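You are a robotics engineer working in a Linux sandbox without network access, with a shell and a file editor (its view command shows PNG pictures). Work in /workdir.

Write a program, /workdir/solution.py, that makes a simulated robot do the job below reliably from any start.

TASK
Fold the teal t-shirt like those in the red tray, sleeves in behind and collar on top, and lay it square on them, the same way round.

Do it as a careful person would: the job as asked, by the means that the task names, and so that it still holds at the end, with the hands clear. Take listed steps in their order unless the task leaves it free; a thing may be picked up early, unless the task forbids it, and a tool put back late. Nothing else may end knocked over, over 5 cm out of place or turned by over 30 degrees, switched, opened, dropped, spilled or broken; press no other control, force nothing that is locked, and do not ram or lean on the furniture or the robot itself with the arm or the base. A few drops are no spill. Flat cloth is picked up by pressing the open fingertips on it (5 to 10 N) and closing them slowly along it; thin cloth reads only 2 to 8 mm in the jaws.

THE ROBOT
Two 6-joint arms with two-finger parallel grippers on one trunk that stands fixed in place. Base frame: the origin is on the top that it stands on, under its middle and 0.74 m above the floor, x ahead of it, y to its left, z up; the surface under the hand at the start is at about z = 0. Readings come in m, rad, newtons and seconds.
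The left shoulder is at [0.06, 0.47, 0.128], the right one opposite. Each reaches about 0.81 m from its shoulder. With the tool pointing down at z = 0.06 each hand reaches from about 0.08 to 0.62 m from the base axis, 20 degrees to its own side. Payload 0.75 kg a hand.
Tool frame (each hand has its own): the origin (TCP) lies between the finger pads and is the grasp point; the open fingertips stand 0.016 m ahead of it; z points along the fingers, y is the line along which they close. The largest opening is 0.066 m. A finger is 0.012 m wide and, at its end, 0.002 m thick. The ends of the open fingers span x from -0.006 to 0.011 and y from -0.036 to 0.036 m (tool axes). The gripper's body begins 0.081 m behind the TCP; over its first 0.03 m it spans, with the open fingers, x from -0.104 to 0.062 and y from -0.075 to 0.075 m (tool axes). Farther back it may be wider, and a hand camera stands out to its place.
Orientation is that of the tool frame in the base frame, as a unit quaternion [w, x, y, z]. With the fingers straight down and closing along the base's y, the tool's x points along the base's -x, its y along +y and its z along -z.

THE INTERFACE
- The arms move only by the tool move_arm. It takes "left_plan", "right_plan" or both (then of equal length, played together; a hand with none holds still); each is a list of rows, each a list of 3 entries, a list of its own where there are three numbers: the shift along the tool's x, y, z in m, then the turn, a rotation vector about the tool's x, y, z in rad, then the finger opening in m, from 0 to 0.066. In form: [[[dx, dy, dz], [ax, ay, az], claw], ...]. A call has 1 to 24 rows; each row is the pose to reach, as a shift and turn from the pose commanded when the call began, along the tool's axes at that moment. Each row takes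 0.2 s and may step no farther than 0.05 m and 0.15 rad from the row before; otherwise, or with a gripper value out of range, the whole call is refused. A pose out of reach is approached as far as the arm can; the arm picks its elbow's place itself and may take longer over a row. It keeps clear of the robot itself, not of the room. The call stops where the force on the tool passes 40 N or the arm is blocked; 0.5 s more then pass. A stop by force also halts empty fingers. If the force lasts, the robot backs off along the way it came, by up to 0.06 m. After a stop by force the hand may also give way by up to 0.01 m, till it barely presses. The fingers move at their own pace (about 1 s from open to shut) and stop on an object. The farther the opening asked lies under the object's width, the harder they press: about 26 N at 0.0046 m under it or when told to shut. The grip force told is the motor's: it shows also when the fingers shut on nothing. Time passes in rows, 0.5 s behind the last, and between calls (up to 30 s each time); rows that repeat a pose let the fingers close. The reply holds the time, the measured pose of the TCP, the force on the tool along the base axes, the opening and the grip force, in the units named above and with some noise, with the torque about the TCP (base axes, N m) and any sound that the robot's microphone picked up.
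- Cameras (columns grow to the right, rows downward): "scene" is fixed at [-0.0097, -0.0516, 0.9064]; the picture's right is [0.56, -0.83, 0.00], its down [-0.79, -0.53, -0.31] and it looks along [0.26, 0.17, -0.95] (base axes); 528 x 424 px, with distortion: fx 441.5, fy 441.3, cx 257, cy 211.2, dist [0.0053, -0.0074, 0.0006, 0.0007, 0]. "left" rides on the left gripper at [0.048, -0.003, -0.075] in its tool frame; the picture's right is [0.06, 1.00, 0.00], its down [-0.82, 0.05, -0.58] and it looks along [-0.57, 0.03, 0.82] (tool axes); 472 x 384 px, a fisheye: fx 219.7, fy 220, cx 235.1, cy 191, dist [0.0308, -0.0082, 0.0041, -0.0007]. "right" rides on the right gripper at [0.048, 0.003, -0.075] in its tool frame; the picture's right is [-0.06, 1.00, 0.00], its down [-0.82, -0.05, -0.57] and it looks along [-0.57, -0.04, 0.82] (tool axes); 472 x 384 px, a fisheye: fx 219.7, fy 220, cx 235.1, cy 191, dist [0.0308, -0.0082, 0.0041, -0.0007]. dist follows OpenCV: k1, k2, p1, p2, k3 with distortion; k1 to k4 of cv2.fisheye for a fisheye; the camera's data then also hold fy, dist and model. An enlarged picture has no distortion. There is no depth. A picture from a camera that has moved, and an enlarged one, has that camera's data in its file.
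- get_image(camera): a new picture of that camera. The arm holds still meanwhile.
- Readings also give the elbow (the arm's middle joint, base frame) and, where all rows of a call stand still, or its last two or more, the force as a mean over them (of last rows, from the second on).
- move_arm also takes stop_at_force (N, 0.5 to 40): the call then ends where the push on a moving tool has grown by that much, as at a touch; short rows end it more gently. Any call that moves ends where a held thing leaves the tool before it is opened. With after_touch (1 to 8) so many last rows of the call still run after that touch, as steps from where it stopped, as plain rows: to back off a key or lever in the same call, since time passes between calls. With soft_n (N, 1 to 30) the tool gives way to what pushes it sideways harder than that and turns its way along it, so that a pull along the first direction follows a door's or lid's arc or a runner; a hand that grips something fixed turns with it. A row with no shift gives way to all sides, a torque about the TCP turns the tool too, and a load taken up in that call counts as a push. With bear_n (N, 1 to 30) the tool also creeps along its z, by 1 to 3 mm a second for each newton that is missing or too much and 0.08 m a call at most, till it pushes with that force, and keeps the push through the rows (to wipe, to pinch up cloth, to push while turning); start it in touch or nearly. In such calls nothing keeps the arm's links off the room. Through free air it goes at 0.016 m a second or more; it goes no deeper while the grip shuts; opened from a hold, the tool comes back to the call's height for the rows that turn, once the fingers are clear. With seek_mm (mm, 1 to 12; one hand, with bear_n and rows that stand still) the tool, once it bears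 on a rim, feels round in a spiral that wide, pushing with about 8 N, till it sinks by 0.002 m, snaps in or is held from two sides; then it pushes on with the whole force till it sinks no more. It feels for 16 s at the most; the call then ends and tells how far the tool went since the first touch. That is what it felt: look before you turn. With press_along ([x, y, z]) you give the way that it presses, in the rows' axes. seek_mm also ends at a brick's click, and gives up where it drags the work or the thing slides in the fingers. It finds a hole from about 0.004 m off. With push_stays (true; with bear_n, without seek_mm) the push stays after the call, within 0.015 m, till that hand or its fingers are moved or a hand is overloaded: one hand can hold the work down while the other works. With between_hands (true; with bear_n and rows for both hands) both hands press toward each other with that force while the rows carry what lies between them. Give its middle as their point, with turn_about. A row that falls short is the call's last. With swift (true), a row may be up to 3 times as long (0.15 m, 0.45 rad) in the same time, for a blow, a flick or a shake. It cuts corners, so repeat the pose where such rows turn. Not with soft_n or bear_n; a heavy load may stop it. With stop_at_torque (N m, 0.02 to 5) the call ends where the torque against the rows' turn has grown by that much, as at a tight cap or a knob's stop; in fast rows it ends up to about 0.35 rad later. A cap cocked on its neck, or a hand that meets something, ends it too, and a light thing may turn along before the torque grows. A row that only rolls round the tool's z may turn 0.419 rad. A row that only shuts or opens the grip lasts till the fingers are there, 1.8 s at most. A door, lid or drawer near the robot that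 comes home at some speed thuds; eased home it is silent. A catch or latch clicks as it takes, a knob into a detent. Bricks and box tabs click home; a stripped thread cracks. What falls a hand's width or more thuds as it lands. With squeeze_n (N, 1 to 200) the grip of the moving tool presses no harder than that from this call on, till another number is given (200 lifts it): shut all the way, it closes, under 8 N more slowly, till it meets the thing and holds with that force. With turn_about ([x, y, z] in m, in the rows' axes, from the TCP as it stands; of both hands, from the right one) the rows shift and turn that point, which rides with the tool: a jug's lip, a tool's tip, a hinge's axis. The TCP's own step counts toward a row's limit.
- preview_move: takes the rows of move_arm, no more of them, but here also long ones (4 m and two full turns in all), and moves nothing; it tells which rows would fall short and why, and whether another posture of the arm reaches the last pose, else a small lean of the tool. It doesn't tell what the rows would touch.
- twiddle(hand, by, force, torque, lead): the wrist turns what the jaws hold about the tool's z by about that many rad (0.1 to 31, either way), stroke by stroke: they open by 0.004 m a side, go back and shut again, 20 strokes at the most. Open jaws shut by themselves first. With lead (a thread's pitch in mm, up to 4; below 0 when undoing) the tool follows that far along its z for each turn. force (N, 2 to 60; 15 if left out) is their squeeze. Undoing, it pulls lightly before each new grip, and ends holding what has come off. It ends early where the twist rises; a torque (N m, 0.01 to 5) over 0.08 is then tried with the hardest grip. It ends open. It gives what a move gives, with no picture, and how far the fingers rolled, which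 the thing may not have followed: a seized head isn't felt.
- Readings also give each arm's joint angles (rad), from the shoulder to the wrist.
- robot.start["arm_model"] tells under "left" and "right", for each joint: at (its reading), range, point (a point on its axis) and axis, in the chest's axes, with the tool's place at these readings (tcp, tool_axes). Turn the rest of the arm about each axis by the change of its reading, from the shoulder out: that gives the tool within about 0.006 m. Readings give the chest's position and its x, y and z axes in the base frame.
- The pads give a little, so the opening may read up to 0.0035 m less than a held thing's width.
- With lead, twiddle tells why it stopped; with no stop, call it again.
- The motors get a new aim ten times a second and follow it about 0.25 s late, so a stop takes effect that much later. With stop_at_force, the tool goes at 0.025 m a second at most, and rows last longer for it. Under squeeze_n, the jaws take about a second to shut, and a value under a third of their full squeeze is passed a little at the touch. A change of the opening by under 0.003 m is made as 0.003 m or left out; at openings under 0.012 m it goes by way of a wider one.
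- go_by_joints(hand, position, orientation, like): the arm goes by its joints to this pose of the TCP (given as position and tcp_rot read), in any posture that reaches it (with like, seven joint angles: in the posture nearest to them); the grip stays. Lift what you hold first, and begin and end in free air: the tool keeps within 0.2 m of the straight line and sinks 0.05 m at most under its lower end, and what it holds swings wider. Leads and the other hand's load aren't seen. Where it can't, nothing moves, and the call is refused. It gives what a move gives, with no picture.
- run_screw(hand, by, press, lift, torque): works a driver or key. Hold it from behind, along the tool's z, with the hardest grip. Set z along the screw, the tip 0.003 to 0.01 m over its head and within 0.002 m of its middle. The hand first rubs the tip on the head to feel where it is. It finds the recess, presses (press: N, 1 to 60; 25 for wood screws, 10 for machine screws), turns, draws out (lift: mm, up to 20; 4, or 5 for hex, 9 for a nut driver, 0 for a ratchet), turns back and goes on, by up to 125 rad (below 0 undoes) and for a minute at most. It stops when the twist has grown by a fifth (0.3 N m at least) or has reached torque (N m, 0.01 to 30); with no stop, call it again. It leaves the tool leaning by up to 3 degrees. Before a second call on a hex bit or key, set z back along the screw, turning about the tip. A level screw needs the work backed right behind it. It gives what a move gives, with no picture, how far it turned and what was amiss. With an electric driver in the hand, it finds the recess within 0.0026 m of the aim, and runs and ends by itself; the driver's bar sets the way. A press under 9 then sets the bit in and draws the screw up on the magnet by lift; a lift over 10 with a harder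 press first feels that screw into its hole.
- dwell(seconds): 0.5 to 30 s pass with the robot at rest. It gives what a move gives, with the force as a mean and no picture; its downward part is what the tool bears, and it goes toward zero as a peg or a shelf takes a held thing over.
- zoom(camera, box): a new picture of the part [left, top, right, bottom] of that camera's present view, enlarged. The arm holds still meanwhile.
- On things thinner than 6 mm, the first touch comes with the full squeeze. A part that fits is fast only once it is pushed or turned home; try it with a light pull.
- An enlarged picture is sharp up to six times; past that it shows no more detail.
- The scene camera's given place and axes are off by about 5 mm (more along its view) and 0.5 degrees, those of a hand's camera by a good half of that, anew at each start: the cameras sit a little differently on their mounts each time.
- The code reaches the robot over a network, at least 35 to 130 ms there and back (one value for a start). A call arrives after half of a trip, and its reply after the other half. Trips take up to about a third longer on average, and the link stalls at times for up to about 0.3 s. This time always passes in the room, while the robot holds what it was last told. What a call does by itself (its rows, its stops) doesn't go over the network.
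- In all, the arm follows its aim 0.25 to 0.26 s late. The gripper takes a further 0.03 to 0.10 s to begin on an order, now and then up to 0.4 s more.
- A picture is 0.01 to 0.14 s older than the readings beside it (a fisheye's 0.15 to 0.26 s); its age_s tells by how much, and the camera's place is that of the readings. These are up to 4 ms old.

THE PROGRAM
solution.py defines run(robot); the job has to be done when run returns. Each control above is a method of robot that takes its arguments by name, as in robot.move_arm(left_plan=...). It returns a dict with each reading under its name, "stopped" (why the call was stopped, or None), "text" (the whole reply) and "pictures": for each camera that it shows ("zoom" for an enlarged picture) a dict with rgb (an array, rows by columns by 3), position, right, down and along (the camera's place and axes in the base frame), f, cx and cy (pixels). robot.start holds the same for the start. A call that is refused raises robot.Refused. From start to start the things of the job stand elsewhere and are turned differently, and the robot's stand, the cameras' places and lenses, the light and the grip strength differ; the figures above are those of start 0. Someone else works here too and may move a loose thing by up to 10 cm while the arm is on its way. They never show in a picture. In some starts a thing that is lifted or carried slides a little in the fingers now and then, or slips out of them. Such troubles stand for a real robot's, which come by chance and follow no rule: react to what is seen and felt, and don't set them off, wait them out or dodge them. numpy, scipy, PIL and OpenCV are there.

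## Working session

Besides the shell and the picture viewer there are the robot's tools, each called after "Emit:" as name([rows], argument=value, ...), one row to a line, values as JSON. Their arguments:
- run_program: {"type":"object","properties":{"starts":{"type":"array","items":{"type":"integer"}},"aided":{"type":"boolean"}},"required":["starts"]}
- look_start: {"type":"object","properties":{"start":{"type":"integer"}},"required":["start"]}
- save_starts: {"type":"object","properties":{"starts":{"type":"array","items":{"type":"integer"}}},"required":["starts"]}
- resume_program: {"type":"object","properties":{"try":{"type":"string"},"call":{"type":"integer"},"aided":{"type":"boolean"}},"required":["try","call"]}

Start 0 reads:
time_s: 0.0
left_position: [0.351, 0.3482, 0.2605]
left_tcp_rot: [-0.006, 0.001, 1.0, 0.004]
left_force: [0.6, -0.4, -0.5]
left_wrist_torque: [0.02, 0.01, 0.01]
left_grip_width: 0.0659
left_grip_force: 0.0
left_joint angles: [0.398, -0.133, 0.0, 1.614, -0.002, 1.676, 0.394]
left_elbow: [0.0781, 0.4631, 0.4329]
right_position: [0.2892, -0.0053, 0.2357]
right_tcp_rot: [-0.004, -0.002, 1.0, -0.005]
right_force: [0.9, 1.0, 0.5]
right_wrist_torque: [-0.03, 0.03, 0.0]
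right_grip_width: 0.0659
right_grip_force: 0.1
right_joint angles: [1.112, 0.782, 0.0, 0.319, 0.003, 2.054, 1.11]
right_elbow: [0.172, -0.243, 0.299]
chest position: [-0.0003, 0.0001, 0.1277]
chest axes: [[1.0, -0.0004, 0.0], [0.0004, 1.0, 0.0], [0.0, 0.0, 1.0]]
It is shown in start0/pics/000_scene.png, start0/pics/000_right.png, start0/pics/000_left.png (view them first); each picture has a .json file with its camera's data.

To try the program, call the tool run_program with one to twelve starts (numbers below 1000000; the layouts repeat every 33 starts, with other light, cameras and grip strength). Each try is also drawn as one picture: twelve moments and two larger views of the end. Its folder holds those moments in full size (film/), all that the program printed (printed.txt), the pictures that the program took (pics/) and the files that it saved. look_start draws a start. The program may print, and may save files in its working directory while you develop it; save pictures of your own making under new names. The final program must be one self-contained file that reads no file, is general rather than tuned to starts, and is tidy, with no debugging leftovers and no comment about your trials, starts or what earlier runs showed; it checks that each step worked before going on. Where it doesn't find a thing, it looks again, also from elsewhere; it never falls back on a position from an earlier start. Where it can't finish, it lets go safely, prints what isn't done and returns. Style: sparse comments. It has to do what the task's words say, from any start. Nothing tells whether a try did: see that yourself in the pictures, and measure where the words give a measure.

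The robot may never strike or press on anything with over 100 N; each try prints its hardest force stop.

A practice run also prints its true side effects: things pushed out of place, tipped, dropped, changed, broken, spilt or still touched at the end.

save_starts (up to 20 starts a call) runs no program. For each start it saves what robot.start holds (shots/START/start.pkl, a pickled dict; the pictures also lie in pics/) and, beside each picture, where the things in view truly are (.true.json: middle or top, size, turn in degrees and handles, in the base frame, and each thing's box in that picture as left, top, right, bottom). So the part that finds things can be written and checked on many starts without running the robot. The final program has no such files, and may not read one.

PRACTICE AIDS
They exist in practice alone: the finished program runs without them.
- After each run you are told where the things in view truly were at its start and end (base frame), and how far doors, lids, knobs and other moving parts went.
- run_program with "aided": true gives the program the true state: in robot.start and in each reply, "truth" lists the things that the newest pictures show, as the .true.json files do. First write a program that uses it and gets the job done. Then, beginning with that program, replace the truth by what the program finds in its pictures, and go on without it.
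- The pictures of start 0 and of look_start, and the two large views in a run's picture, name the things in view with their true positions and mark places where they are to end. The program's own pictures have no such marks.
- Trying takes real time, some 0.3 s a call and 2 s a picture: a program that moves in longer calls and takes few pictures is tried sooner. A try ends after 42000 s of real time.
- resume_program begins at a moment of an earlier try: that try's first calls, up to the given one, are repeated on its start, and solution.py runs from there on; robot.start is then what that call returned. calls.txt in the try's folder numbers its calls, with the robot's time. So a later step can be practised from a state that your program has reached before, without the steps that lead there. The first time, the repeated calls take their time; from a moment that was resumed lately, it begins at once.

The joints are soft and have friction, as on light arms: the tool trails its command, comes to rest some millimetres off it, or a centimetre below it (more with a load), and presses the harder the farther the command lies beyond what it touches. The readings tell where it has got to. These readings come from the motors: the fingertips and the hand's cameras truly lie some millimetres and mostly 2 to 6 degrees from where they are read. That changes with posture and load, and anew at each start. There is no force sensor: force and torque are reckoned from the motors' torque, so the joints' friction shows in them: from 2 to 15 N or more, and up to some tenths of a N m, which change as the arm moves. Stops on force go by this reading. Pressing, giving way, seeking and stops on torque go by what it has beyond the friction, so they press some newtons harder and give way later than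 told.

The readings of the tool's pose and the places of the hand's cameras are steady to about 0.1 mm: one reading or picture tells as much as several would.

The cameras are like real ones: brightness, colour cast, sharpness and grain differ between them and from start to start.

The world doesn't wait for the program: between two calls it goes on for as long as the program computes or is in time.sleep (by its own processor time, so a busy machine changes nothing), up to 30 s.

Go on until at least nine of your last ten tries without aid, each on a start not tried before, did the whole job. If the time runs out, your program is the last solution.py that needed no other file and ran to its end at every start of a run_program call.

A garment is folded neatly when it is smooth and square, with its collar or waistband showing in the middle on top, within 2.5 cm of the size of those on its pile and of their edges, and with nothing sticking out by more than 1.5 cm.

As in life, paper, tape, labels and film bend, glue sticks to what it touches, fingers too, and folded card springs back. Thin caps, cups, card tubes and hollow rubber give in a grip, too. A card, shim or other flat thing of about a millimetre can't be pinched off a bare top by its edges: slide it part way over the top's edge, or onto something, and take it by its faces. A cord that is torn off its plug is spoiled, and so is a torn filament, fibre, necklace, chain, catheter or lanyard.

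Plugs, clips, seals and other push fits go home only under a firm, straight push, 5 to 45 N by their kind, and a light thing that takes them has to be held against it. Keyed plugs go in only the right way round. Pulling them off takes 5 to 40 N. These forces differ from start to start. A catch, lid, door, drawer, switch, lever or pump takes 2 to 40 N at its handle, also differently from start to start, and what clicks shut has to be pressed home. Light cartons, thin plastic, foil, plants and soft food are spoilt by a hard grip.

```bash
cd /workdir; ls -laR . | head -50; cat start0/pics/*.json; nproc; free -g; python3 -V
```

```text
.:
total 16
drwxr-xr-x  4 agent agent 4096 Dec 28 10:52 .
drwxr-xr-x 22 root  root  4096 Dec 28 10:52 ..
drwxr-xr-x  2 agent agent 4096 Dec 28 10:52 pics
drwxr-xr-x  3 agent agent 4096 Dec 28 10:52 start0

./pics:
total 8
drwxr-xr-x 2 agent agent 4096 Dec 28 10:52 .
drwxr-xr-x 4 agent agent 4096 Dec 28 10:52 ..

./start0:
total 12
drwxr-xr-x 3 agent agent 4096 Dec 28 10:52 .
drwxr-xr-x 4 agent agent 4096 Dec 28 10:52 ..
drwxr-xr-x 2 agent agent 4096 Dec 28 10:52 pics

./start0/pics:
total 888
drwxr-xr-x 2 agent agent   4096 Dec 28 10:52 .
drwxr-xr-x 3 agent agent   4096 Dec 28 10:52 ..
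-rw-r--r-- 1 agent agent    274 Jan  1  1970 000_left.json
-rw-r--r-- 1 agent agent 276502 Jan  1  1970 000_left.png
-rw-r--r-- 1 agent agent    277 Jan  1  1970 000_right.json
-rw-r--r-- 1 agent agent 273523 Jan  1  1970 000_right.png
-rw-r--r-- 1 agent agent    278 Jan  1  1970 000_scene.json
-rw-r--r-- 1 agent agent 334992 Jan  1  1970 000_scene.png
{"position": [0.3028, 0.3443, 0.3369], "right": [-0.0582, 0.9983, 0.0054], "down": [0.8241, 0.045, 0.5647], "along": [0.5636, 0.0373, -0.8253], "f": 219.7, "cx": 235.1, "cy": 191.0, "fy": 220.0, "dist": [0.0308, -0.0082, 0.0041, -0.0007], "model": "fisheye", "age_s": 0.185}{"position": [0.242, -0.0016, 0.3107], "right": [0.0561, 0.9983, -0.0132], "down": [0.8213, -0.0386, 0.5691], "along": [0.5676, -0.0428, -0.8221], "f": 219.7, "cx": 235.1, "cy": 191.0, "fy": 220.0, "dist": [0.0308, -0.0082, 0.0041, -0.0007], "model": "fisheye", "age_s": 0.211}{"position": [-0.0097, -0.0516, 0.9064], "right": [0.5559, -0.8313, 0.0], "down": [-0.7906, -0.5287, -0.3089], "along": [0.2568, 0.1717, -0.9511], "f": 441.5, "cx": 257.0, "cy": 211.2, "fy": 441.3, "dist": [0.0053, -0.0074, 0.0006, 0.0007, 0], "model": "radial", "age_s": 0.048}2
               total        used        free      shared  buff/cache   available
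Mem:               3           0           3           0           0           3
Swap:              0           0           0
Python 3.13.15
```

View /workdir/start0/pics/000_scene.png

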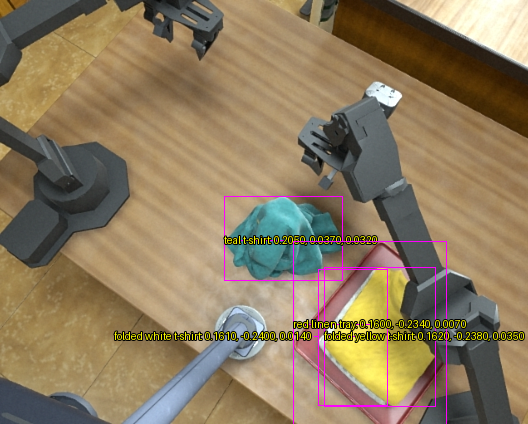

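View /workdir/start0/pics/000_right.png

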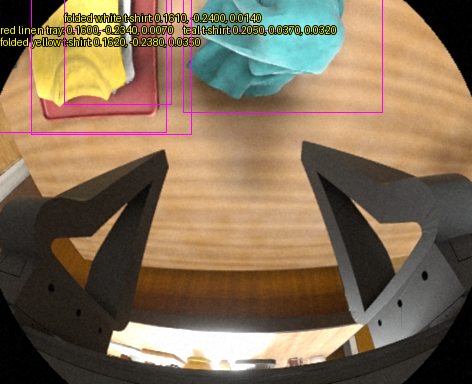

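View /workdir/start0/pics/000_left.png

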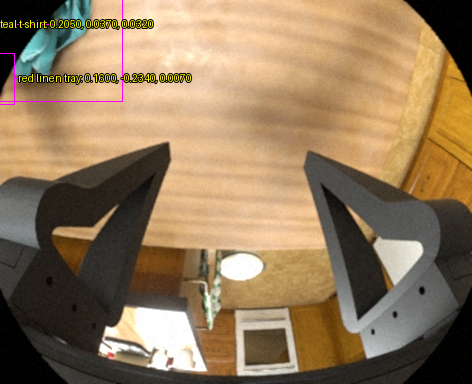

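Emit:
save_starts(starts=[0,1,2,3,4,5,6,7,8,9,10,11,12,13,14,15,16,17,18,19])

```text
shots/0: start.pkl, pics/000_scene.true.json, pics/000_right.true.json, pics/000_left.true.json
shots/1: start.pkl, pics/000_scene.true.json, pics/000_right.true.json, pics/000_left.true.json
shots/2: start.pkl, pics/000_scene.true.json, pics/000_right.true.json, pics/000_left.true.json
shots/3: start.pkl, pics/000_scene.true.json, pics/000_right.true.json, pics/000_left.true.json
shots/4: start.pkl, pics/000_scene.true.json, pics/000_right.true.json, pics/000_left.true.json
shots/5: start.pkl, pics/000_scene.true.json, pics/000_right.true.json, pics/000_left.true.json
shots/6: start.pkl, pics/000_scene.true.json, pics/000_right.true.json, pics/000_left.true.json
shots/7: start.pkl, pics/000_scene.true.json, pics/000_right.true.json, pics/000_left.true.json
shots/8: start.pkl, pics/000_scene.true.json, pics/000_right.true.json, pics/000_left.true.json
shots/9: start.pkl, pics/000_scene.true.json, pics/000_right.true.json, pics/000_left.true.json
shots/10: start.pkl, pics/000_scene.true.json, pics/000_right.true.json, pics/000_left.true.json
shots/11: start.pkl, pics/000_scene.true.json, pics/000_right.true.json, pics/000_left.true.json
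shots/12: start.pkl, pics/000_scene.true.json, pics/000_right.true.json, pics/000_left.true.json
shots/13: start.pkl, pics/000_scene.true.json, pics/000_right.true.json, pics/000_left.true.json
shots/14: start.pkl, pics/000_scene.true.json, pics/000_right.true.json, pics/000_left.true.json
shots/15: start.pkl, pics/000_scene.true.json, pics/000_right.true.json, pics/000_left.true.json
shots/16: start.pkl, pics/000_scene.true.json, pics/000_right.true.json, pics/000_left.true.json
shots/17: start.pkl, pics/000_scene.true.json, pics/000_right.true.json, pics/000_left.true.json
shots/18: start.pkl, pics/000_scene.true.json, pics/000_right.true.json, pics/000_left.true.json
shots/19: start.pkl, pics/000_scene.true.json, pics/000_right.true.json, pics/000_left.true.json
```

Emit:
save_starts(starts=[20,21,22,23,24,25,26,27,28,29,30,31,32])

```text
shots/20: start.pkl, pics/000_scene.true.json, pics/000_right.true.json, pics/000_left.true.json
shots/21: start.pkl, pics/000_scene.true.json, pics/000_right.true.json, pics/000_left.true.json
shots/22: start.pkl, pics/000_scene.true.json, pics/000_right.true.json, pics/000_left.true.json
shots/23: start.pkl, pics/000_scene.true.json, pics/000_right.true.json, pics/000_left.true.json
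shots/24: start.pkl, pics/000_scene.true.json, pics/000_right.true.json, pics/000_left.true.json
shots/25: start.pkl, pics/000_scene.true.json, pics/000_right.true.json, pics/000_left.true.json
shots/26: start.pkl, pics/000_scene.true.json, pics/000_right.true.json, pics/000_left.true.json
shots/27: start.pkl, pics/000_scene.true.json, pics/000_right.true.json, pics/000_left.true.json
shots/28: start.pkl, pics/000_scene.true.json, pics/000_right.true.json, pics/000_left.true.json
shots/29: start.pkl, pics/000_scene.true.json, pics/000_right.true.json, pics/000_left.true.json
shots/30: start.pkl, pics/000_scene.true.json, pics/000_right.true.json, pics/000_left.true.json
shots/31: start.pkl, pics/000_scene.true.json, pics/000_right.true.json, pics/000_left.true.json
shots/32: start.pkl, pics/000_scene.true.json, pics/000_right.true.json, pics/000_left.true.json
```

Emit:
look_start(start=1)

```text
time_s: 0.0
left_position: [0.3356, 0.1089, 0.2676]
left_tcp_rot: [-0.005, 0.003, 1.0, 0.006]
left_force: [-0.2, -0.5, -0.7]
left_wrist_torque: [0.01, -0.02, 0.04]
left_grip_width: 0.0661
left_grip_force: 0.0
left_joint angles: [0.92, 0.393, 0.0, 0.892, 0.0, 1.874, 0.913]
left_elbow: [0.163, 0.335, 0.3819]
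right_position: [0.3202, -0.1492, 0.2724]
right_tcp_rot: [-0.003, -0.002, 1.0, -0.006]
right_force: [0.1, -0.1, 0.4]
right_wrist_torque: [-0.03, 0.01, 0.0]
right_grip_width: 0.0661
right_grip_force: 0.0
right_joint angles: [0.89, 0.218, 0.0, 1.138, -0.002, 1.801, 0.887]
right_elbow: [0.1369, -0.374, 0.4081]
chest position: [-0.0, -0.0001, 0.1279]
chest axes: [[1.0, 0.0, 0.0], [0.0, 1.0, 0.0], [0.0, 0.0, 1.0]]
pictures: runs/003_start1/pics/000_scene.png, runs/003_start1/pics/000_right.png, runs/003_start1/pics/000_left.png
```

```bash
cd /workdir; ls; cat shots/0/pics/000_scene.true.json; echo; python3 -c "
import pickle
d=pickle.load(open('shots/0/start.pkl','rb'))
for k,v in d.items():
    if k=='pictures':
        for c,p in v.items(): print(c,{a:(b if a!='rgb' else b.shape) for a,b in p.items()})
    else: print(k,v)
"; pip list 2>/dev/null; which gcc g++ cc clang tcc rustc go
```

```text
pics
runs
shots
start0
{"time_s": 0.0, "things": [{"name": "teal t-shirt", "centre": [0.205, 0.037, 0.032], "corners": [[0.254, -0.08, 0.008], [0.304, -0.006, 0.002], [0.133, 0.136, 0.003], [0.104, 0.087, 0.004]], "top_z": 0.111, "own_corners": [[0.126, 0.032, 0.001], [0.198, 0.041, 0.001], [0.255, -0.061, 0.001], [0.149, 0.114, 0.001]], "lies_open": 0.21, "neck": [0.289, 0.015, 0.005], "box": [224, 196, 342, 280]}, {"name": "folded yellow t-shirt", "centre": [0.162, -0.238, 0.035], "size": [0.189, 0.229, 0.021], "yaw": -97.0, "tilt": 0, "foot_top_z": [0.025, 0.046], "box": [324, 267, 435, 406]}, {"name": "folded white t-shirt", "centre": [0.161, -0.24, 0.014], "size": [0.189, 0.229, 0.021], "yaw": -99.0, "tilt": 0, "foot_top_z": [0.002, 0.026], "box": [318, 269, 387, 405]}, {"name": "red linen tray", "centre": [0.16, -0.234, 0.007], "size": [0.245, 0.29, 0.013], "yaw": -98.0, "tilt":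 0, "foot_top_z": [0.0, 0.013], "box": [293, 241, 446, 431]}]}
stopped None
text time_s: 0.0
left_position: [0.351, 0.3482, 0.2605]
left_tcp_rot: [-0.006, 0.001, 1.0, 0.004]
left_force: [0.6, -0.4, -0.5]
left_wrist_torque: [0.02, 0.01, 0.01]
left_grip_width: 0.0659
left_grip_force: 0.0
left_joint angles: [0.398, -0.133, 0.0, 1.614, -0.002, 1.676, 0.394]
left_elbow: [0.0781, 0.4631, 0.4329]
right_position: [0.2892, -0.0053, 0.2357]
right_tcp_rot: [-0.004, -0.002, 1.0, -0.005]
right_force: [0.9, 1.0, 0.5]
right_wrist_torque: [-0.03, 0.03, 0.0]
right_grip_width: 0.0659
right_grip_force: 0.1
right_joint angles: [1.112, 0.782, 0.0, 0.319, 0.003, 2.054, 1.11]
right_elbow: [0.172, -0.243, 0.299]
chest position: [-0.0003, 0.0001, 0.1277]
chest axes: [[1.0, -0.0004, 0.0], [0.0004, 1.0, 0.0], [0.0, 0.0, 1.0]]
time_s 0.0
left_position [0.351, 0.3482, 0.2605]
left_tcp_rot [-0.006, 0.001, 1.0, 0.004]
left_force [0.6, -0.4, -0.5]
left_wrist_torque [0.02, 0.01, 0.01]
left_grip_width 0.0659
left_grip_force 0.0
left_joint angles [0.398, -0.133, 0.0, 1.614, -0.002, 1.676, 0.394]
left_elbow [0.0781, 0.4631, 0.4329]
right_position [0.2892, -0.0053, 0.2357]
right_tcp_rot [-0.004, -0.002, 1.0, -0.005]
right_force [0.9, 1.0, 0.5]
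right_wrist_torque [-0.03, 0.03, 0.0]
right_grip_width 0.0659
right_grip_force 0.1
right_joint angles [1.112, 0.782, 0.0, 0.319, 0.003, 2.054, 1.11]
right_elbow [0.172, -0.243, 0.299]
chest position [-0.0003, 0.0001, 0.1277]
chest axes [[1.0, -0.0004, 0.0], [0.0004, 1.0, 0.0], [0.0, 0.0, 1.0]]
scene {'position': array([-0.0097, -0.0516,  0.9064]), 'right': array([ 0.5559, -0.8313,  0.    ]), 'down': array([-0.7906, -0.5287, -0.3089]), 'along': array([ 0.2568,  0.1717, -0.9511]), 'f': 441.5, 'cx': 257.0, 'cy': 211.2, 'fy': 441.3, 'dist': array([ 0.0053, -0.0074,  0.0006,  0.0007,  0.    ]), 'model': 'radial', 'age_s': 0.048, 'rgb': (424, 528, 3)}
right {'position': array([ 0.242 , -0.0016,  0.3107]), 'right': array([ 0.0561,  0.9983, -0.0132]), 'down': array([ 0.8213, -0.0386,  0.5691]), 'along': array([ 0.5676, -0.0428, -0.8221]), 'f': 219.7, 'cx': 235.1, 'cy': 191.0, 'fy': 220.0, 'dist': array([ 0.0308, -0.0082,  0.0041, -0.0007]), 'model': 'fisheye', 'age_s': 0.211, 'rgb': (384, 472, 3)}
left {'position': array([0.3028, 0.3443, 0.3369]), 'right': array([-0.0582,  0.9983,  0.0054]), 'down': array([0.8241, 0.045 , 0.5647]), 'along': array([ 0.5636,  0.0373, -0.8253]), 'f': 219.7, 'cx': 235.1, 'cy': 191.0, 'fy': 220.0, 'dist': array([ 0.0308, -0.0082,  0.0041, -0.0007]), 'model': 'fisheye', 'age_s': 0.185, 'rgb': (384, 472, 3)}
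arm_model {'left': {'at': [0.39706, -0.13282, 0.0, 1.61373, -0.00122, 1.67499, 0.39427], 'range': [[-3.05433, 3.05433], [-1.81514, 1.22173], [0.0, 0.0], [0.03491, 3.10669], [-3.05433, 3.05433], [-1.8326, 2.19911], [-3.05433, 3.05433]], 'point': [[0.06, 0.47, -0.048], [0.06, 0.47, 0.0], [0.06, 0.47, 0.0], [0.0778, 0.4625, 0.3053], [0.2615, 0.3855, 0.3232], [0.3533, 0.347, 0.3322], [0.352, 0.3477, 0.2274]], 'axis': [[0.0, 0.0, -1.0], [0.3867, 0.9222, 0.0], [0.0, 0.0, 0.0], [0.3867, 0.9222, 0.0], [-0.9185, 0.3852, -0.0897], [0.3866, 0.9222, 0.0011], [0.0128, -0.0066, 0.9999]], 'slides': [False, False, False, False, False, False, False], 'tcp': [0.3509, 0.3483, 0.1325], 'tool_axes': [[-0.9999, 0.0019, 0.012], [0.002, 1.0, 0.0066], [-0.012, 0.0066, -0.9999]]}, 'right': {'at': [1.11195, 0.78138, 0.0, 0.3187, 0.00297, 2.05495, 1.10933], 'range': [[-3.05433, 3.05433], [-1.81514, 1.22173], [0.0, 0.0], [0.03491, 3.10669], [-3.05433, 3.05433], [-1.8326, 2.19911], [-3.05433, 3.05433]], 'point': [[0.06, -0.47, -0.048], [0.06, -0.47, 0.0], [0.06, -0.47, 0.0], [0.1723, -0.2427, 0.1711], [0.2513, -0.0829, 0.2618], [0.2907, -0.003, 0.3072], [0.2899, -0.0041, 0.2024]], 'axis': [[0.0, 0.0, 1.0], [-0.8965, 0.443, 0.0], [0.0, 0.0, 0.0], [-0.8965, 0.443, 0.0], [0.3948, 0.799, 0.4536], [-0.8971, 0.4418, 0.0027], [-0.0083, -0.0108, -0.9999]], 'slides': [False, False, False, False, False, False, False], 'tcp': [0.2892, -0.0052, 0.1075], 'tool_axes': [[-1.0, -0.0031, 0.0075], [-0.0032, 0.9999, -0.0108], [-0.0075, -0.0108, -0.9999]]}}which: no gcc in (/usr/local/sbin:/usr/local/bin:/usr/sbin:/usr/bin:/sbin:/bin)
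which: no g++ in (/usr/local/sbin:/usr/local/bin:/usr/sbin:/usr/bin:/sbin:/bin)
which: no cc in (/usr/local/sbin:/usr/local/bin:/usr/sbin:/usr/bin:/sbin:/bin)
which: no clang in (/usr/local/sbin:/usr/local/bin:/usr/sbin:/usr/bin:/sbin:/bin)
which: no tcc in (/usr/local/sbin:/usr/local/bin:/usr/sbin:/usr/bin:/sbin:/bin)
which: no rustc in (/usr/local/sbin:/usr/local/bin:/usr/sbin:/usr/bin:/sbin:/bin)
which: no go in (/usr/local/sbin:/usr/local/bin:/usr/sbin:/usr/bin:/sbin:/bin)
```

View /workdir/runs/003_start1/pics/000_scene.png

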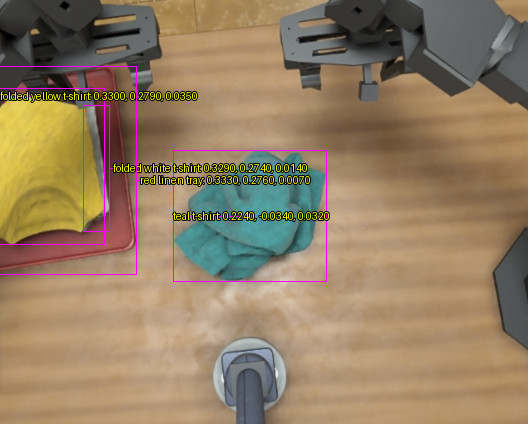

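```bash
cd /workdir; mkdir -p tmp; cat > tmp/mont.py <<'E'
import pickle,json,numpy as np,cv2
ims=[]
for s in range(33):
    d=pickle.load(open(f'shots/{s}/start.pkl','rb'))
    p=d['pictures']['scene']
    im=p['rgb'][:,:,::-1].copy()
    cv2.putText(im,str(s),(5,30),0,1,(0,0,255),2)
    ims.append(cv2.resize(im,(396,318)))
    t=json.load(open(f'shots/{s}/pics/000_scene.true.json'))
    print(s,im.shape,np.round(p['position'],2),np.round(p['along'],2),round(p['f']),'sh',d['arm_model']['left']['point'][1],d['arm_model']['right']['point'][1],d['chest position'])
    for th in t['things']:
        if 'size' in th: print('    ',th['name'],th['centre'],th['size'],th['yaw'])
        else: print('    ',th['name'],th['centre'],th['top_z'],th['lies_open'])
for k in range(3):
    sub=ims[k*12:k*12+12]
    while len(sub)<12: sub.append(np.zeros_like(ims[0]))
    cv2.imwrite(f'tmp/m{k}.png',np.vstack([np.hstack(sub[i*4:i*4+4]) for i in range(3)]))
E
python3 tmp/mont.py; python3 -c "
import numpy,scipy,cv2,PIL;print(numpy.__version__,scipy.__version__,cv2.__version__,PIL.__version__)"; ls $(python3 -c "import numpy,os;print(os.path.dirname(os.path.dirname(numpy.__file__)))")
```

```text
0 (424, 528, 3) [-0.01 -0.05  0.91] [ 0.26  0.17 -0.95] 442 sh [0.06, 0.47, 0.0] [0.06, -0.47, 0.0] [-0.0003, 0.0001, 0.1277]
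     teal t-shirt [0.205, 0.037, 0.032] 0.111 0.21
     folded yellow t-shirt [0.162, -0.238, 0.035] [0.189, 0.229, 0.021] -97.0
     folded white t-shirt [0.161, -0.24, 0.014] [0.189, 0.229, 0.021] -99.0
     red linen tray [0.16, -0.234, 0.007] [0.245, 0.29, 0.013] -98.0
1 (424, 528, 3) [ 0.08 -0.02  0.86] [ 0.17 -0.02 -0.98] 579 sh [0.06, 0.47, 0.0] [0.06, -0.47, 0.0] [-0.0, -0.0001, 0.1279]
     teal t-shirt [0.224, -0.034, 0.032] 0.111 0.2
     folded yellow t-shirt [0.33, 0.279, 0.035] [0.189, 0.229, 0.021] 94.0
     folded white t-shirt [0.329, 0.274, 0.014] [0.189, 0.229, 0.021] 91.0
     red linen tray [0.333, 0.276, 0.007] [0.245, 0.29, 0.013] 93.0
2 (424, 528, 3) [0.07 0.01 0.85] [ 0.25 -0.02 -0.97] 579 sh [0.06, 0.47, 0.0] [0.06, -0.47, 0.0] [-0.0, -0.0001, 0.128]
     teal t-shirt [0.281, -0.073, 0.032] 0.111 0.21
     folded yellow t-shirt [0.313, 0.336, 0.035] [0.189, 0.229, 0.021] 81.0
     folded white t-shirt [0.315, 0.338, 0.014] [0.189, 0.229, 0.021] 78.0
     red linen tray [0.316, 0.333, 0.007] [0.245, 0.29, 0.013] 80.0
3 (424, 528, 3) [ 0.17 -0.1   0.87] [ 0.12 -0.03 -0.99] 520 sh [0.06, 0.47, 0.0] [0.06, -0.47, 0.0] [-0.0, 0.0001, 0.1281]
     teal t-shirt [0.356, -0.089, 0.032] 0.111 0.21
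     folded yellow t-shirt [0.35, 0.29, 0.035] [0.189, 0.229, 0.021] 109.0
     folded white t-shirt [0.352, 0.284, 0.014] [0.189, 0.229, 0.021] 106.0
     red linen tray [0.354, 0.288, 0.007] [0.245, 0.29, 0.013] 107.0
4 (424, 528, 3) [ 0.06 -0.15  0.86] [ 0.3   0.07 -0.95] 579 sh [0.06, 0.47, 0.0] [0.06, -0.47, 0.0] [0.0, 0.0, 0.128]
     teal t-shirt [0.323, -0.081, 0.032] 0.111 0.2
     folded yellow t-shirt [0.39, 0.221, 0.035] [0.189, 0.229, 0.021] 94.0
     folded white t-shirt [0.39, 0.216, 0.014] [0.189, 0.229, 0.021] 91.0
     red linen tray [0.393, 0.218, 0.007] [0.245, 0.29, 0.013] 93.0
5 (424, 528, 3) [0.07 0.08 0.86] [ 0.34 -0.08 -0.94] 579 sh [0.06, 0.47, 0.0] [0.06, -0.47, 0.0] [0.0, 0.0, 0.1281]
     teal t-shirt [0.417, -0.047, 0.032] 0.111 0.21
     folded yellow t-shirt [0.359, 0.266, 0.035] [0.189, 0.229, 0.021] 97.0
     folded white t-shirt [0.359, 0.258, 0.014] [0.189, 0.229, 0.021] 95.0
     red linen tray [0.362, 0.263, 0.007] [0.245, 0.29, 0.013] 96.0
6 (424, 528, 3) [0.08 0.11 0.85] [ 0.34 -0.04 -0.94] 579 sh [0.06, 0.47, 0.0] [0.06, -0.47, 0.0] [0.0001, 0.0, 0.1278]
     teal t-shirt [0.416, 0.083, 0.032] 0.111 0.21
     folded yellow t-shirt [0.364, 0.329, 0.035] [0.189, 0.229, 0.021] 106.0
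     folded white t-shirt [0.365, 0.32, 0.014] [0.189, 0.229, 0.021] 103.0
     red linen tray [0.367, 0.327, 0.007] [0.245, 0.29, 0.013] 104.0
7 (424, 528, 3) [ 0.02 -0.13  0.86] [ 0.21  0.34 -0.92] 494 sh [0.06, 0.47, 0.0] [0.06, -0.47, 0.0] [-0.0001, 0.0002, 0.1279]
     teal t-shirt [0.22, 0.065, 0.032] 0.111 0.21
     folded yellow t-shirt [0.189, -0.217, 0.035] [0.189, 0.229, 0.021] -77.0
     folded white t-shirt [0.188, -0.208, 0.014] [0.189, 0.229, 0.021] -79.0
     red linen tray [0.186, -0.215, 0.007] [0.245, 0.29, 0.013] -78.0
8 (424, 528, 3) [0.47 0.13 0.84] [-0.32 -0.17 -0.93] 579 sh [0.06, 0.47, 0.0] [0.06, -0.47, 0.0] [0.0001, -0.0, 0.128]
     teal t-shirt [0.415, 0.014, 0.032] 0.111 0.2
     folded yellow t-shirt [0.41, 0.31, 0.035] [0.189, 0.229, 0.021] 93.0
     folded white t-shirt [0.41, 0.305, 0.014] [0.189, 0.229, 0.021] 91.0
     red linen tray [0.413, 0.307, 0.007] [0.245, 0.29, 0.013] 92.0
9 (424, 528, 3) [0.05 0.13 0.83] [ 0.22 -0.29 -0.93] 579 sh [0.06, 0.47, 0.0] [0.06, -0.47, 0.0] [-0.0, -0.0002, 0.128]
     teal t-shirt [0.257, -0.011, 0.032] 0.111 0.2
     folded yellow t-shirt [0.355, 0.313, 0.035] [0.189, 0.229, 0.021] 94.0
     folded white t-shirt [0.355, 0.308, 0.014] [0.189, 0.229, 0.021] 91.0
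     red linen tray [0.358, 0.31, 0.007] [0.245, 0.29, 0.013] 93.0
10 (424, 528, 3) [0.02 0.04 0.82] [ 0.43 -0.1  -0.9 ] 579 sh [0.06, 0.47, 0.0] [0.06, -0.47, 0.0] [-0.0003, 0.0, 0.1278]
     teal t-shirt [0.356, -0.061, 0.032] 0.111 0.2
     folded yellow t-shirt [0.416, 0.268, 0.035] [0.189, 0.229, 0.021] 85.0
     folded white t-shirt [0.417, 0.269, 0.014] [0.189, 0.229, 0.021] 82.0
     red linen tray [0.418, 0.265, 0.007] [0.245, 0.29, 0.013] 84.0
11 (424, 528, 3) [ 0.03 -0.02  0.85] [ 0.3  -0.11 -0.95] 579 sh [0.06, 0.47, 0.0] [0.06, -0.47, 0.0] [0.0001, -0.0001, 0.128]
     teal t-shirt [0.376, -0.08, 0.032] 0.111 0.21
     folded yellow t-shirt [0.336, 0.269, 0.035] [0.189, 0.229, 0.021] 87.0
     folded white t-shirt [0.337, 0.269, 0.014] [0.189, 0.229, 0.021] 84.0
     red linen tray [0.338, 0.266, 0.007] [0.245, 0.29, 0.013] 85.0
12 (424, 528, 3) [ 0.09 -0.08  0.87] [ 0.23  0.02 -0.97] 579 sh [0.06, 0.47, 0.0] [0.06, -0.47, 0.0] [-0.0, 0.0, 0.1281]
     teal t-shirt [0.357, -0.087, 0.032] 0.111 0.2
     folded yellow t-shirt [0.408, 0.234, 0.035] [0.189, 0.229, 0.021] 95.0
     folded white t-shirt [0.408, 0.228, 0.014] [0.189, 0.229, 0.021] 92.0
     red linen tray [0.411, 0.231, 0.007] [0.245, 0.29, 0.013] 94.0
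13 (424, 528, 3) [0.14 0.05 0.86] [ 0.2  -0.11 -0.97] 579 sh [0.06, 0.47, 0.0] [0.06, -0.47, 0.0] [0.0002, -0.0001, 0.128]
     teal t-shirt [0.326, -0.056, 0.032] 0.111 0.21
     folded yellow t-shirt [0.422, 0.282, 0.035] [0.189, 0.229, 0.021] 76.0
     folded white t-shirt [0.424, 0.28, 0.014] [0.189, 0.229, 0.021] 73.0
     red linen tray [0.424, 0.279, 0.007] [0.245, 0.29, 0.013] 75.0
14 (424, 528, 3) [0.08 0.08 0.85] [ 0.25 -0.03 -0.97] 579 sh [0.06, 0.47, 0.0] [0.06, -0.47, 0.0] [0.0001, -0.0002, 0.1281]
     teal t-shirt [0.303, 0.013, 0.032] 0.111 0.21
     folded yellow t-shirt [0.381, 0.356, 0.035] [0.189, 0.229, 0.021] 84.0
     folded white t-shirt [0.383, 0.358, 0.014] [0.189, 0.229, 0.021] 81.0
     red linen tray [0.384, 0.352, 0.007] [0.245, 0.29, 0.013] 83.0
15 (424, 528, 3) [-0.03 -0.28  1.04] [ 0.32  0.14 -0.94] 552 sh [0.06, 0.47, 0.0] [0.06, -0.47, 0.0] [0.0001, -0.0, 0.1279]
     teal t-shirt [0.225, 0.056, 0.032] 0.111 0.21
     folded yellow t-shirt [0.185, -0.22, 0.035] [0.189, 0.229, 0.021] -78.0
     folded white t-shirt [0.184, -0.21, 0.014] [0.189, 0.229, 0.021] -80.0
     red linen tray [0.182, -0.217, 0.007] [0.245, 0.29, 0.013] -79.0
16 (424, 528, 3) [-0.01 -0.02  0.85] [ 0.38 -0.03 -0.92] 579 sh [0.06, 0.47, 0.0] [0.06, -0.47, 0.0] [-0.0001, 0.0001, 0.1279]
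     teal t-shirt [0.374, -0.125, 0.032] 0.111 0.2
     folded yellow t-shirt [0.392, 0.202, 0.035] [0.189, 0.229, 0.021] 89.0
     folded white t-shirt [0.393, 0.201, 0.014] [0.189, 0.229, 0.021] 86.0
     red linen tray [0.394, 0.199, 0.007] [0.245, 0.29, 0.013] 87.0
17 (424, 528, 3) [ 0.1  -0.    0.87] [ 0.16 -0.04 -0.99] 555 sh [0.06, 0.47, 0.0] [0.06, -0.47, 0.0] [-0.0001, -0.0002, 0.128]
     teal t-shirt [0.306, -0.056, 0.032] 0.111 0.2
     folded yellow t-shirt [0.318, 0.303, 0.035] [0.189, 0.229, 0.021] 87.0
     folded white t-shirt [0.32, 0.303, 0.014] [0.189, 0.229, 0.021] 85.0
     red linen tray [0.321, 0.3, 0.007] [0.245, 0.29, 0.013] 86.0
18 (424, 528, 3) [0.01 0.17 0.82] [ 0.39 -0.2  -0.9 ] 579 sh [0.06, 0.47, 0.0] [0.06, -0.47, 0.0] [0.0, 0.0001, 0.1281]
     teal t-shirt [0.285, 0.036, 0.032] 0.111 0.21
     folded yellow t-shirt [0.338, 0.336, 0.035] [0.189, 0.229, 0.021] 86.0
     folded white t-shirt [0.34, 0.336, 0.014] [0.189, 0.229, 0.021] 84.0
     red linen tray [0.341, 0.333, 0.007] [0.245, 0.29, 0.013] 85.0
19 (424, 528, 3) [ 0.15 -0.01  0.86] [ 0.17 -0.01 -0.98] 546 sh [0.06, 0.47, 0.0] [0.06, -0.47, 0.0] [0.0001, 0.0, 0.1279]
     teal t-shirt [0.293, -0.123, 0.032] 0.111 0.2
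     folded yellow t-shirt [0.364, 0.289, 0.035] [0.189, 0.229, 0.021] 102.0
     folded white t-shirt [0.364, 0.279, 0.014] [0.189, 0.229, 0.021] 99.0
     red linen tray [0.367, 0.286, 0.007] [0.245, 0.29, 0.013] 100.0
20 (424, 528, 3) [0.04 0.08 0.83] [ 0.39 -0.13 -0.91] 579 sh [0.06, 0.47, 0.0] [0.06, -0.47, 0.0] [0.0001, 0.0001, 0.1282]
     teal t-shirt [0.332, -0.044, 0.032] 0.111 0.21
     folded yellow t-shirt [0.414, 0.298, 0.035] [0.189, 0.229, 0.021] 117.0
     folded white t-shirt [0.418, 0.299, 0.014] [0.189, 0.229, 0.021] 114.0
     red linen tray [0.418, 0.297, 0.007] [0.245, 0.29, 0.013] 115.0
21 (424, 528, 3) [ 0.08 -0.04  0.87] [ 0.22 -0.   -0.98] 509 sh [0.06, 0.47, 0.0] [0.06, -0.47, 0.0] [0.0001, -0.0, 0.128]
     teal t-shirt [0.22, -0.035, 0.032] 0.111 0.21
     folded yellow t-shirt [0.351, 0.321, 0.035] [0.189, 0.229, 0.021] 98.0
     folded white t-shirt [0.351, 0.313, 0.014] [0.189, 0.229, 0.021] 95.0
     red linen tray [0.355, 0.318, 0.007] [0.245, 0.29, 0.013] 96.0
22 (424, 528, 3) [0.13 0.03 0.88] [ 0.18 -0.04 -0.98] 579 sh [0.06, 0.47, 0.0] [0.06, -0.47, 0.0] [0.0, 0.0001, 0.1279]
     teal t-shirt [0.366, -0.098, 0.032] 0.111 0.2
     folded yellow t-shirt [0.356, 0.237, 0.035] [0.189, 0.229, 0.021] 102.0
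     folded white t-shirt [0.357, 0.228, 0.014] [0.189, 0.229, 0.021] 99.0
     red linen tray [0.36, 0.235, 0.007] [0.245, 0.29, 0.013] 100.0
23 (424, 528, 3) [0.07 0.2  0.85] [ 0.28 -0.26 -0.92] 579 sh [0.06, 0.47, 0.0] [0.06, -0.47, 0.0] [0.0002, 0.0001, 0.1279]
     teal t-shirt [0.351, 0.033, 0.032] 0.111 0.21
     folded yellow t-shirt [0.337, 0.394, 0.035] [0.189, 0.229, 0.021] 110.0
     folded white t-shirt [0.339, 0.389, 0.014] [0.189, 0.229, 0.021] 108.0
     red linen tray [0.341, 0.392, 0.007] [0.245, 0.29, 0.013] 109.0
24 (424, 528, 3) [0.12 0.02 0.86] [ 0.2  -0.03 -0.98] 579 sh [0.06, 0.47, 0.0] [0.06, -0.47, 0.0] [-0.0, 0.0, 0.1281]
     teal t-shirt [0.298, -0.092, 0.032] 0.111 0.2
     folded yellow t-shirt [0.354, 0.235, 0.035] [0.189, 0.229, 0.021] 69.0
     folded white t-shirt [0.356, 0.228, 0.014] [0.189, 0.229, 0.021] 67.0
     red linen tray [0.356, 0.231, 0.007] [0.245, 0.29, 0.013] 68.0
25 (424, 528, 3) [0.06 0.15 0.82] [ 0.39 -0.21 -0.9 ] 579 sh [0.06, 0.47, 0.0] [0.06, -0.47, 0.0] [-0.0002, 0.0002, 0.1282]
     teal t-shirt [0.323, -0.047, 0.032] 0.111 0.21
     folded yellow t-shirt [0.414, 0.251, 0.035] [0.189, 0.229, 0.021] 86.0
     folded white t-shirt [0.415, 0.252, 0.014] [0.189, 0.229, 0.021] 84.0
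     red linen tray [0.416, 0.248, 0.007] [0.245, 0.29, 0.013] 85.0
26 (424, 528, 3) [ 0.04 -0.18  0.83] [ 0.33  0.28 -0.9 ] 579 sh [0.06, 0.47, 0.0] [0.06, -0.47, 0.0] [0.0, 0.0001, 0.128]
     teal t-shirt [0.283, -0.013, 0.032] 0.111 0.21
     folded yellow t-shirt [0.308, 0.33, 0.035] [0.189, 0.229, 0.021] 119.0
     folded white t-shirt [0.312, 0.331, 0.014] [0.189, 0.229, 0.021] 116.0
     red linen tray [0.312, 0.328, 0.007] [0.245, 0.29, 0.013] 118.0
27 (424, 528, 3) [-0.01 -0.21  0.83] [ 0.36  0.29 -0.89] 579 sh [0.06, 0.47, 0.0] [0.06, -0.47, 0.0] [0.0001, 0.0, 0.128]
     teal t-shirt [0.32, -0.018, 0.032] 0.111 0.2
     folded yellow t-shirt [0.277, 0.254, 0.035] [0.189, 0.229, 0.021] 95.0
     folded white t-shirt [0.277, 0.248, 0.014] [0.189, 0.229, 0.021] 92.0
     red linen tray [0.28, 0.251, 0.007] [0.245, 0.29, 0.013] 94.0
28 (424, 528, 3) [0.14 0.06 0.86] [ 0.18  0.04 -0.98] 579 sh [0.06, 0.47, 0.0] [0.06, -0.47, 0.0] [0.0001, 0.0001, 0.1279]
     teal t-shirt [0.324, 0.049, 0.032] 0.111 0.21
     folded yellow t-shirt [0.425, 0.376, 0.035] [0.189, 0.229, 0.021] 67.0
     folded white t-shirt [0.427, 0.367, 0.014] [0.189, 0.229, 0.021] 65.0
     red linen tray [0.426, 0.372, 0.007] [0.245, 0.29, 0.013] 66.0
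29 (424, 528, 3) [ 0.17 -0.04  0.86] [ 0.19  0.09 -0.98] 579 sh [0.06, 0.47, 0.0] [0.06, -0.47, 0.0] [-0.0001, -0.0001, 0.128]
     teal t-shirt [0.348, -0.016, 0.032] 0.111 0.21
     folded yellow t-shirt [0.375, 0.36, 0.035] [0.189, 0.229, 0.021] 98.0
     folded white t-shirt [0.375, 0.352, 0.014] [0.189, 0.229, 0.021] 96.0
     red linen tray [0.378, 0.358, 0.007] [0.245, 0.29, 0.013] 97.0
30 (424, 528, 3) [ 0.09 -0.03  0.86] [ 0.22 -0.   -0.98] 579 sh [0.06, 0.47, 0.0] [0.06, -0.47, 0.0] [0.0001, -0.0, 0.128]
     teal t-shirt [0.269, 0.011, 0.032] 0.111 0.21
     folded yellow t-shirt [0.351, 0.326, 0.035] [0.189, 0.229, 0.021] 120.0
     folded white t-shirt [0.355, 0.328, 0.014] [0.189, 0.229, 0.021] 118.0
     red linen tray [0.355, 0.325, 0.007] [0.245, 0.29, 0.013] 119.0
31 (424, 528, 3) [ 0.5  -0.06  0.86] [-0.32  0.13 -0.94] 579 sh [0.06, 0.47, 0.0] [0.06, -0.47, 0.0] [0.0, -0.0002, 0.128]
     teal t-shirt [0.434, -0.06, 0.032] 0.111 0.21
     folded yellow t-shirt [0.408, 0.333, 0.035] [0.189, 0.229, 0.021] 104.0
     folded white t-shirt [0.409, 0.324, 0.014] [0.189, 0.229, 0.021] 101.0
     red linen tray [0.411, 0.331, 0.007] [0.245, 0.29, 0.013] 102.0
32 (424, 528, 3) [0.06 0.01 0.85] [ 0.26 -0.02 -0.96] 579 sh [0.06, 0.47, 0.0] [0.06, -0.47, 0.0] [0.0, -0.0001, 0.1279]
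     teal t-shirt [0.29, 0.013, 0.032] 0.111 0.21
     folded yellow t-shirt [0.315, 0.29, 0.035] [0.189, 0.229, 0.021] 75.0
     folded white t-shirt [0.317, 0.287, 0.014] [0.189, 0.229, 0.021] 73.0
     red linen tray [0.317, 0.286, 0.007] [0.245, 0.29, 0.013] 74.0
2.3.5 1.16.1 4.12.0 12.3.0
OpenGL
PIL
__pycache__
absl
absl_py-2.2.2.dist-info
etils
etils-1.12.0.dist-info
fsspec
fsspec-2024.12.0.dist-info
glfw
glfw-2.10.0.dist-info
importlib_resources
importlib_resources-6.4.4.dist-info
mujoco
mujoco-3.10.0.dist-info
mujoco.libs
numpy
numpy-2.3.5.dist-info
numpy.libs
pillow-12.3.0.dist-info
pillow.libs
pyopengl-3.1.10.dist-info
scipy
scipy-1.16.1.dist-info
scipy.libs
typing_extensions-4.15.0.dist-info
typing_extensions.py
zipp
zipp-3.21.0.dist-info
```

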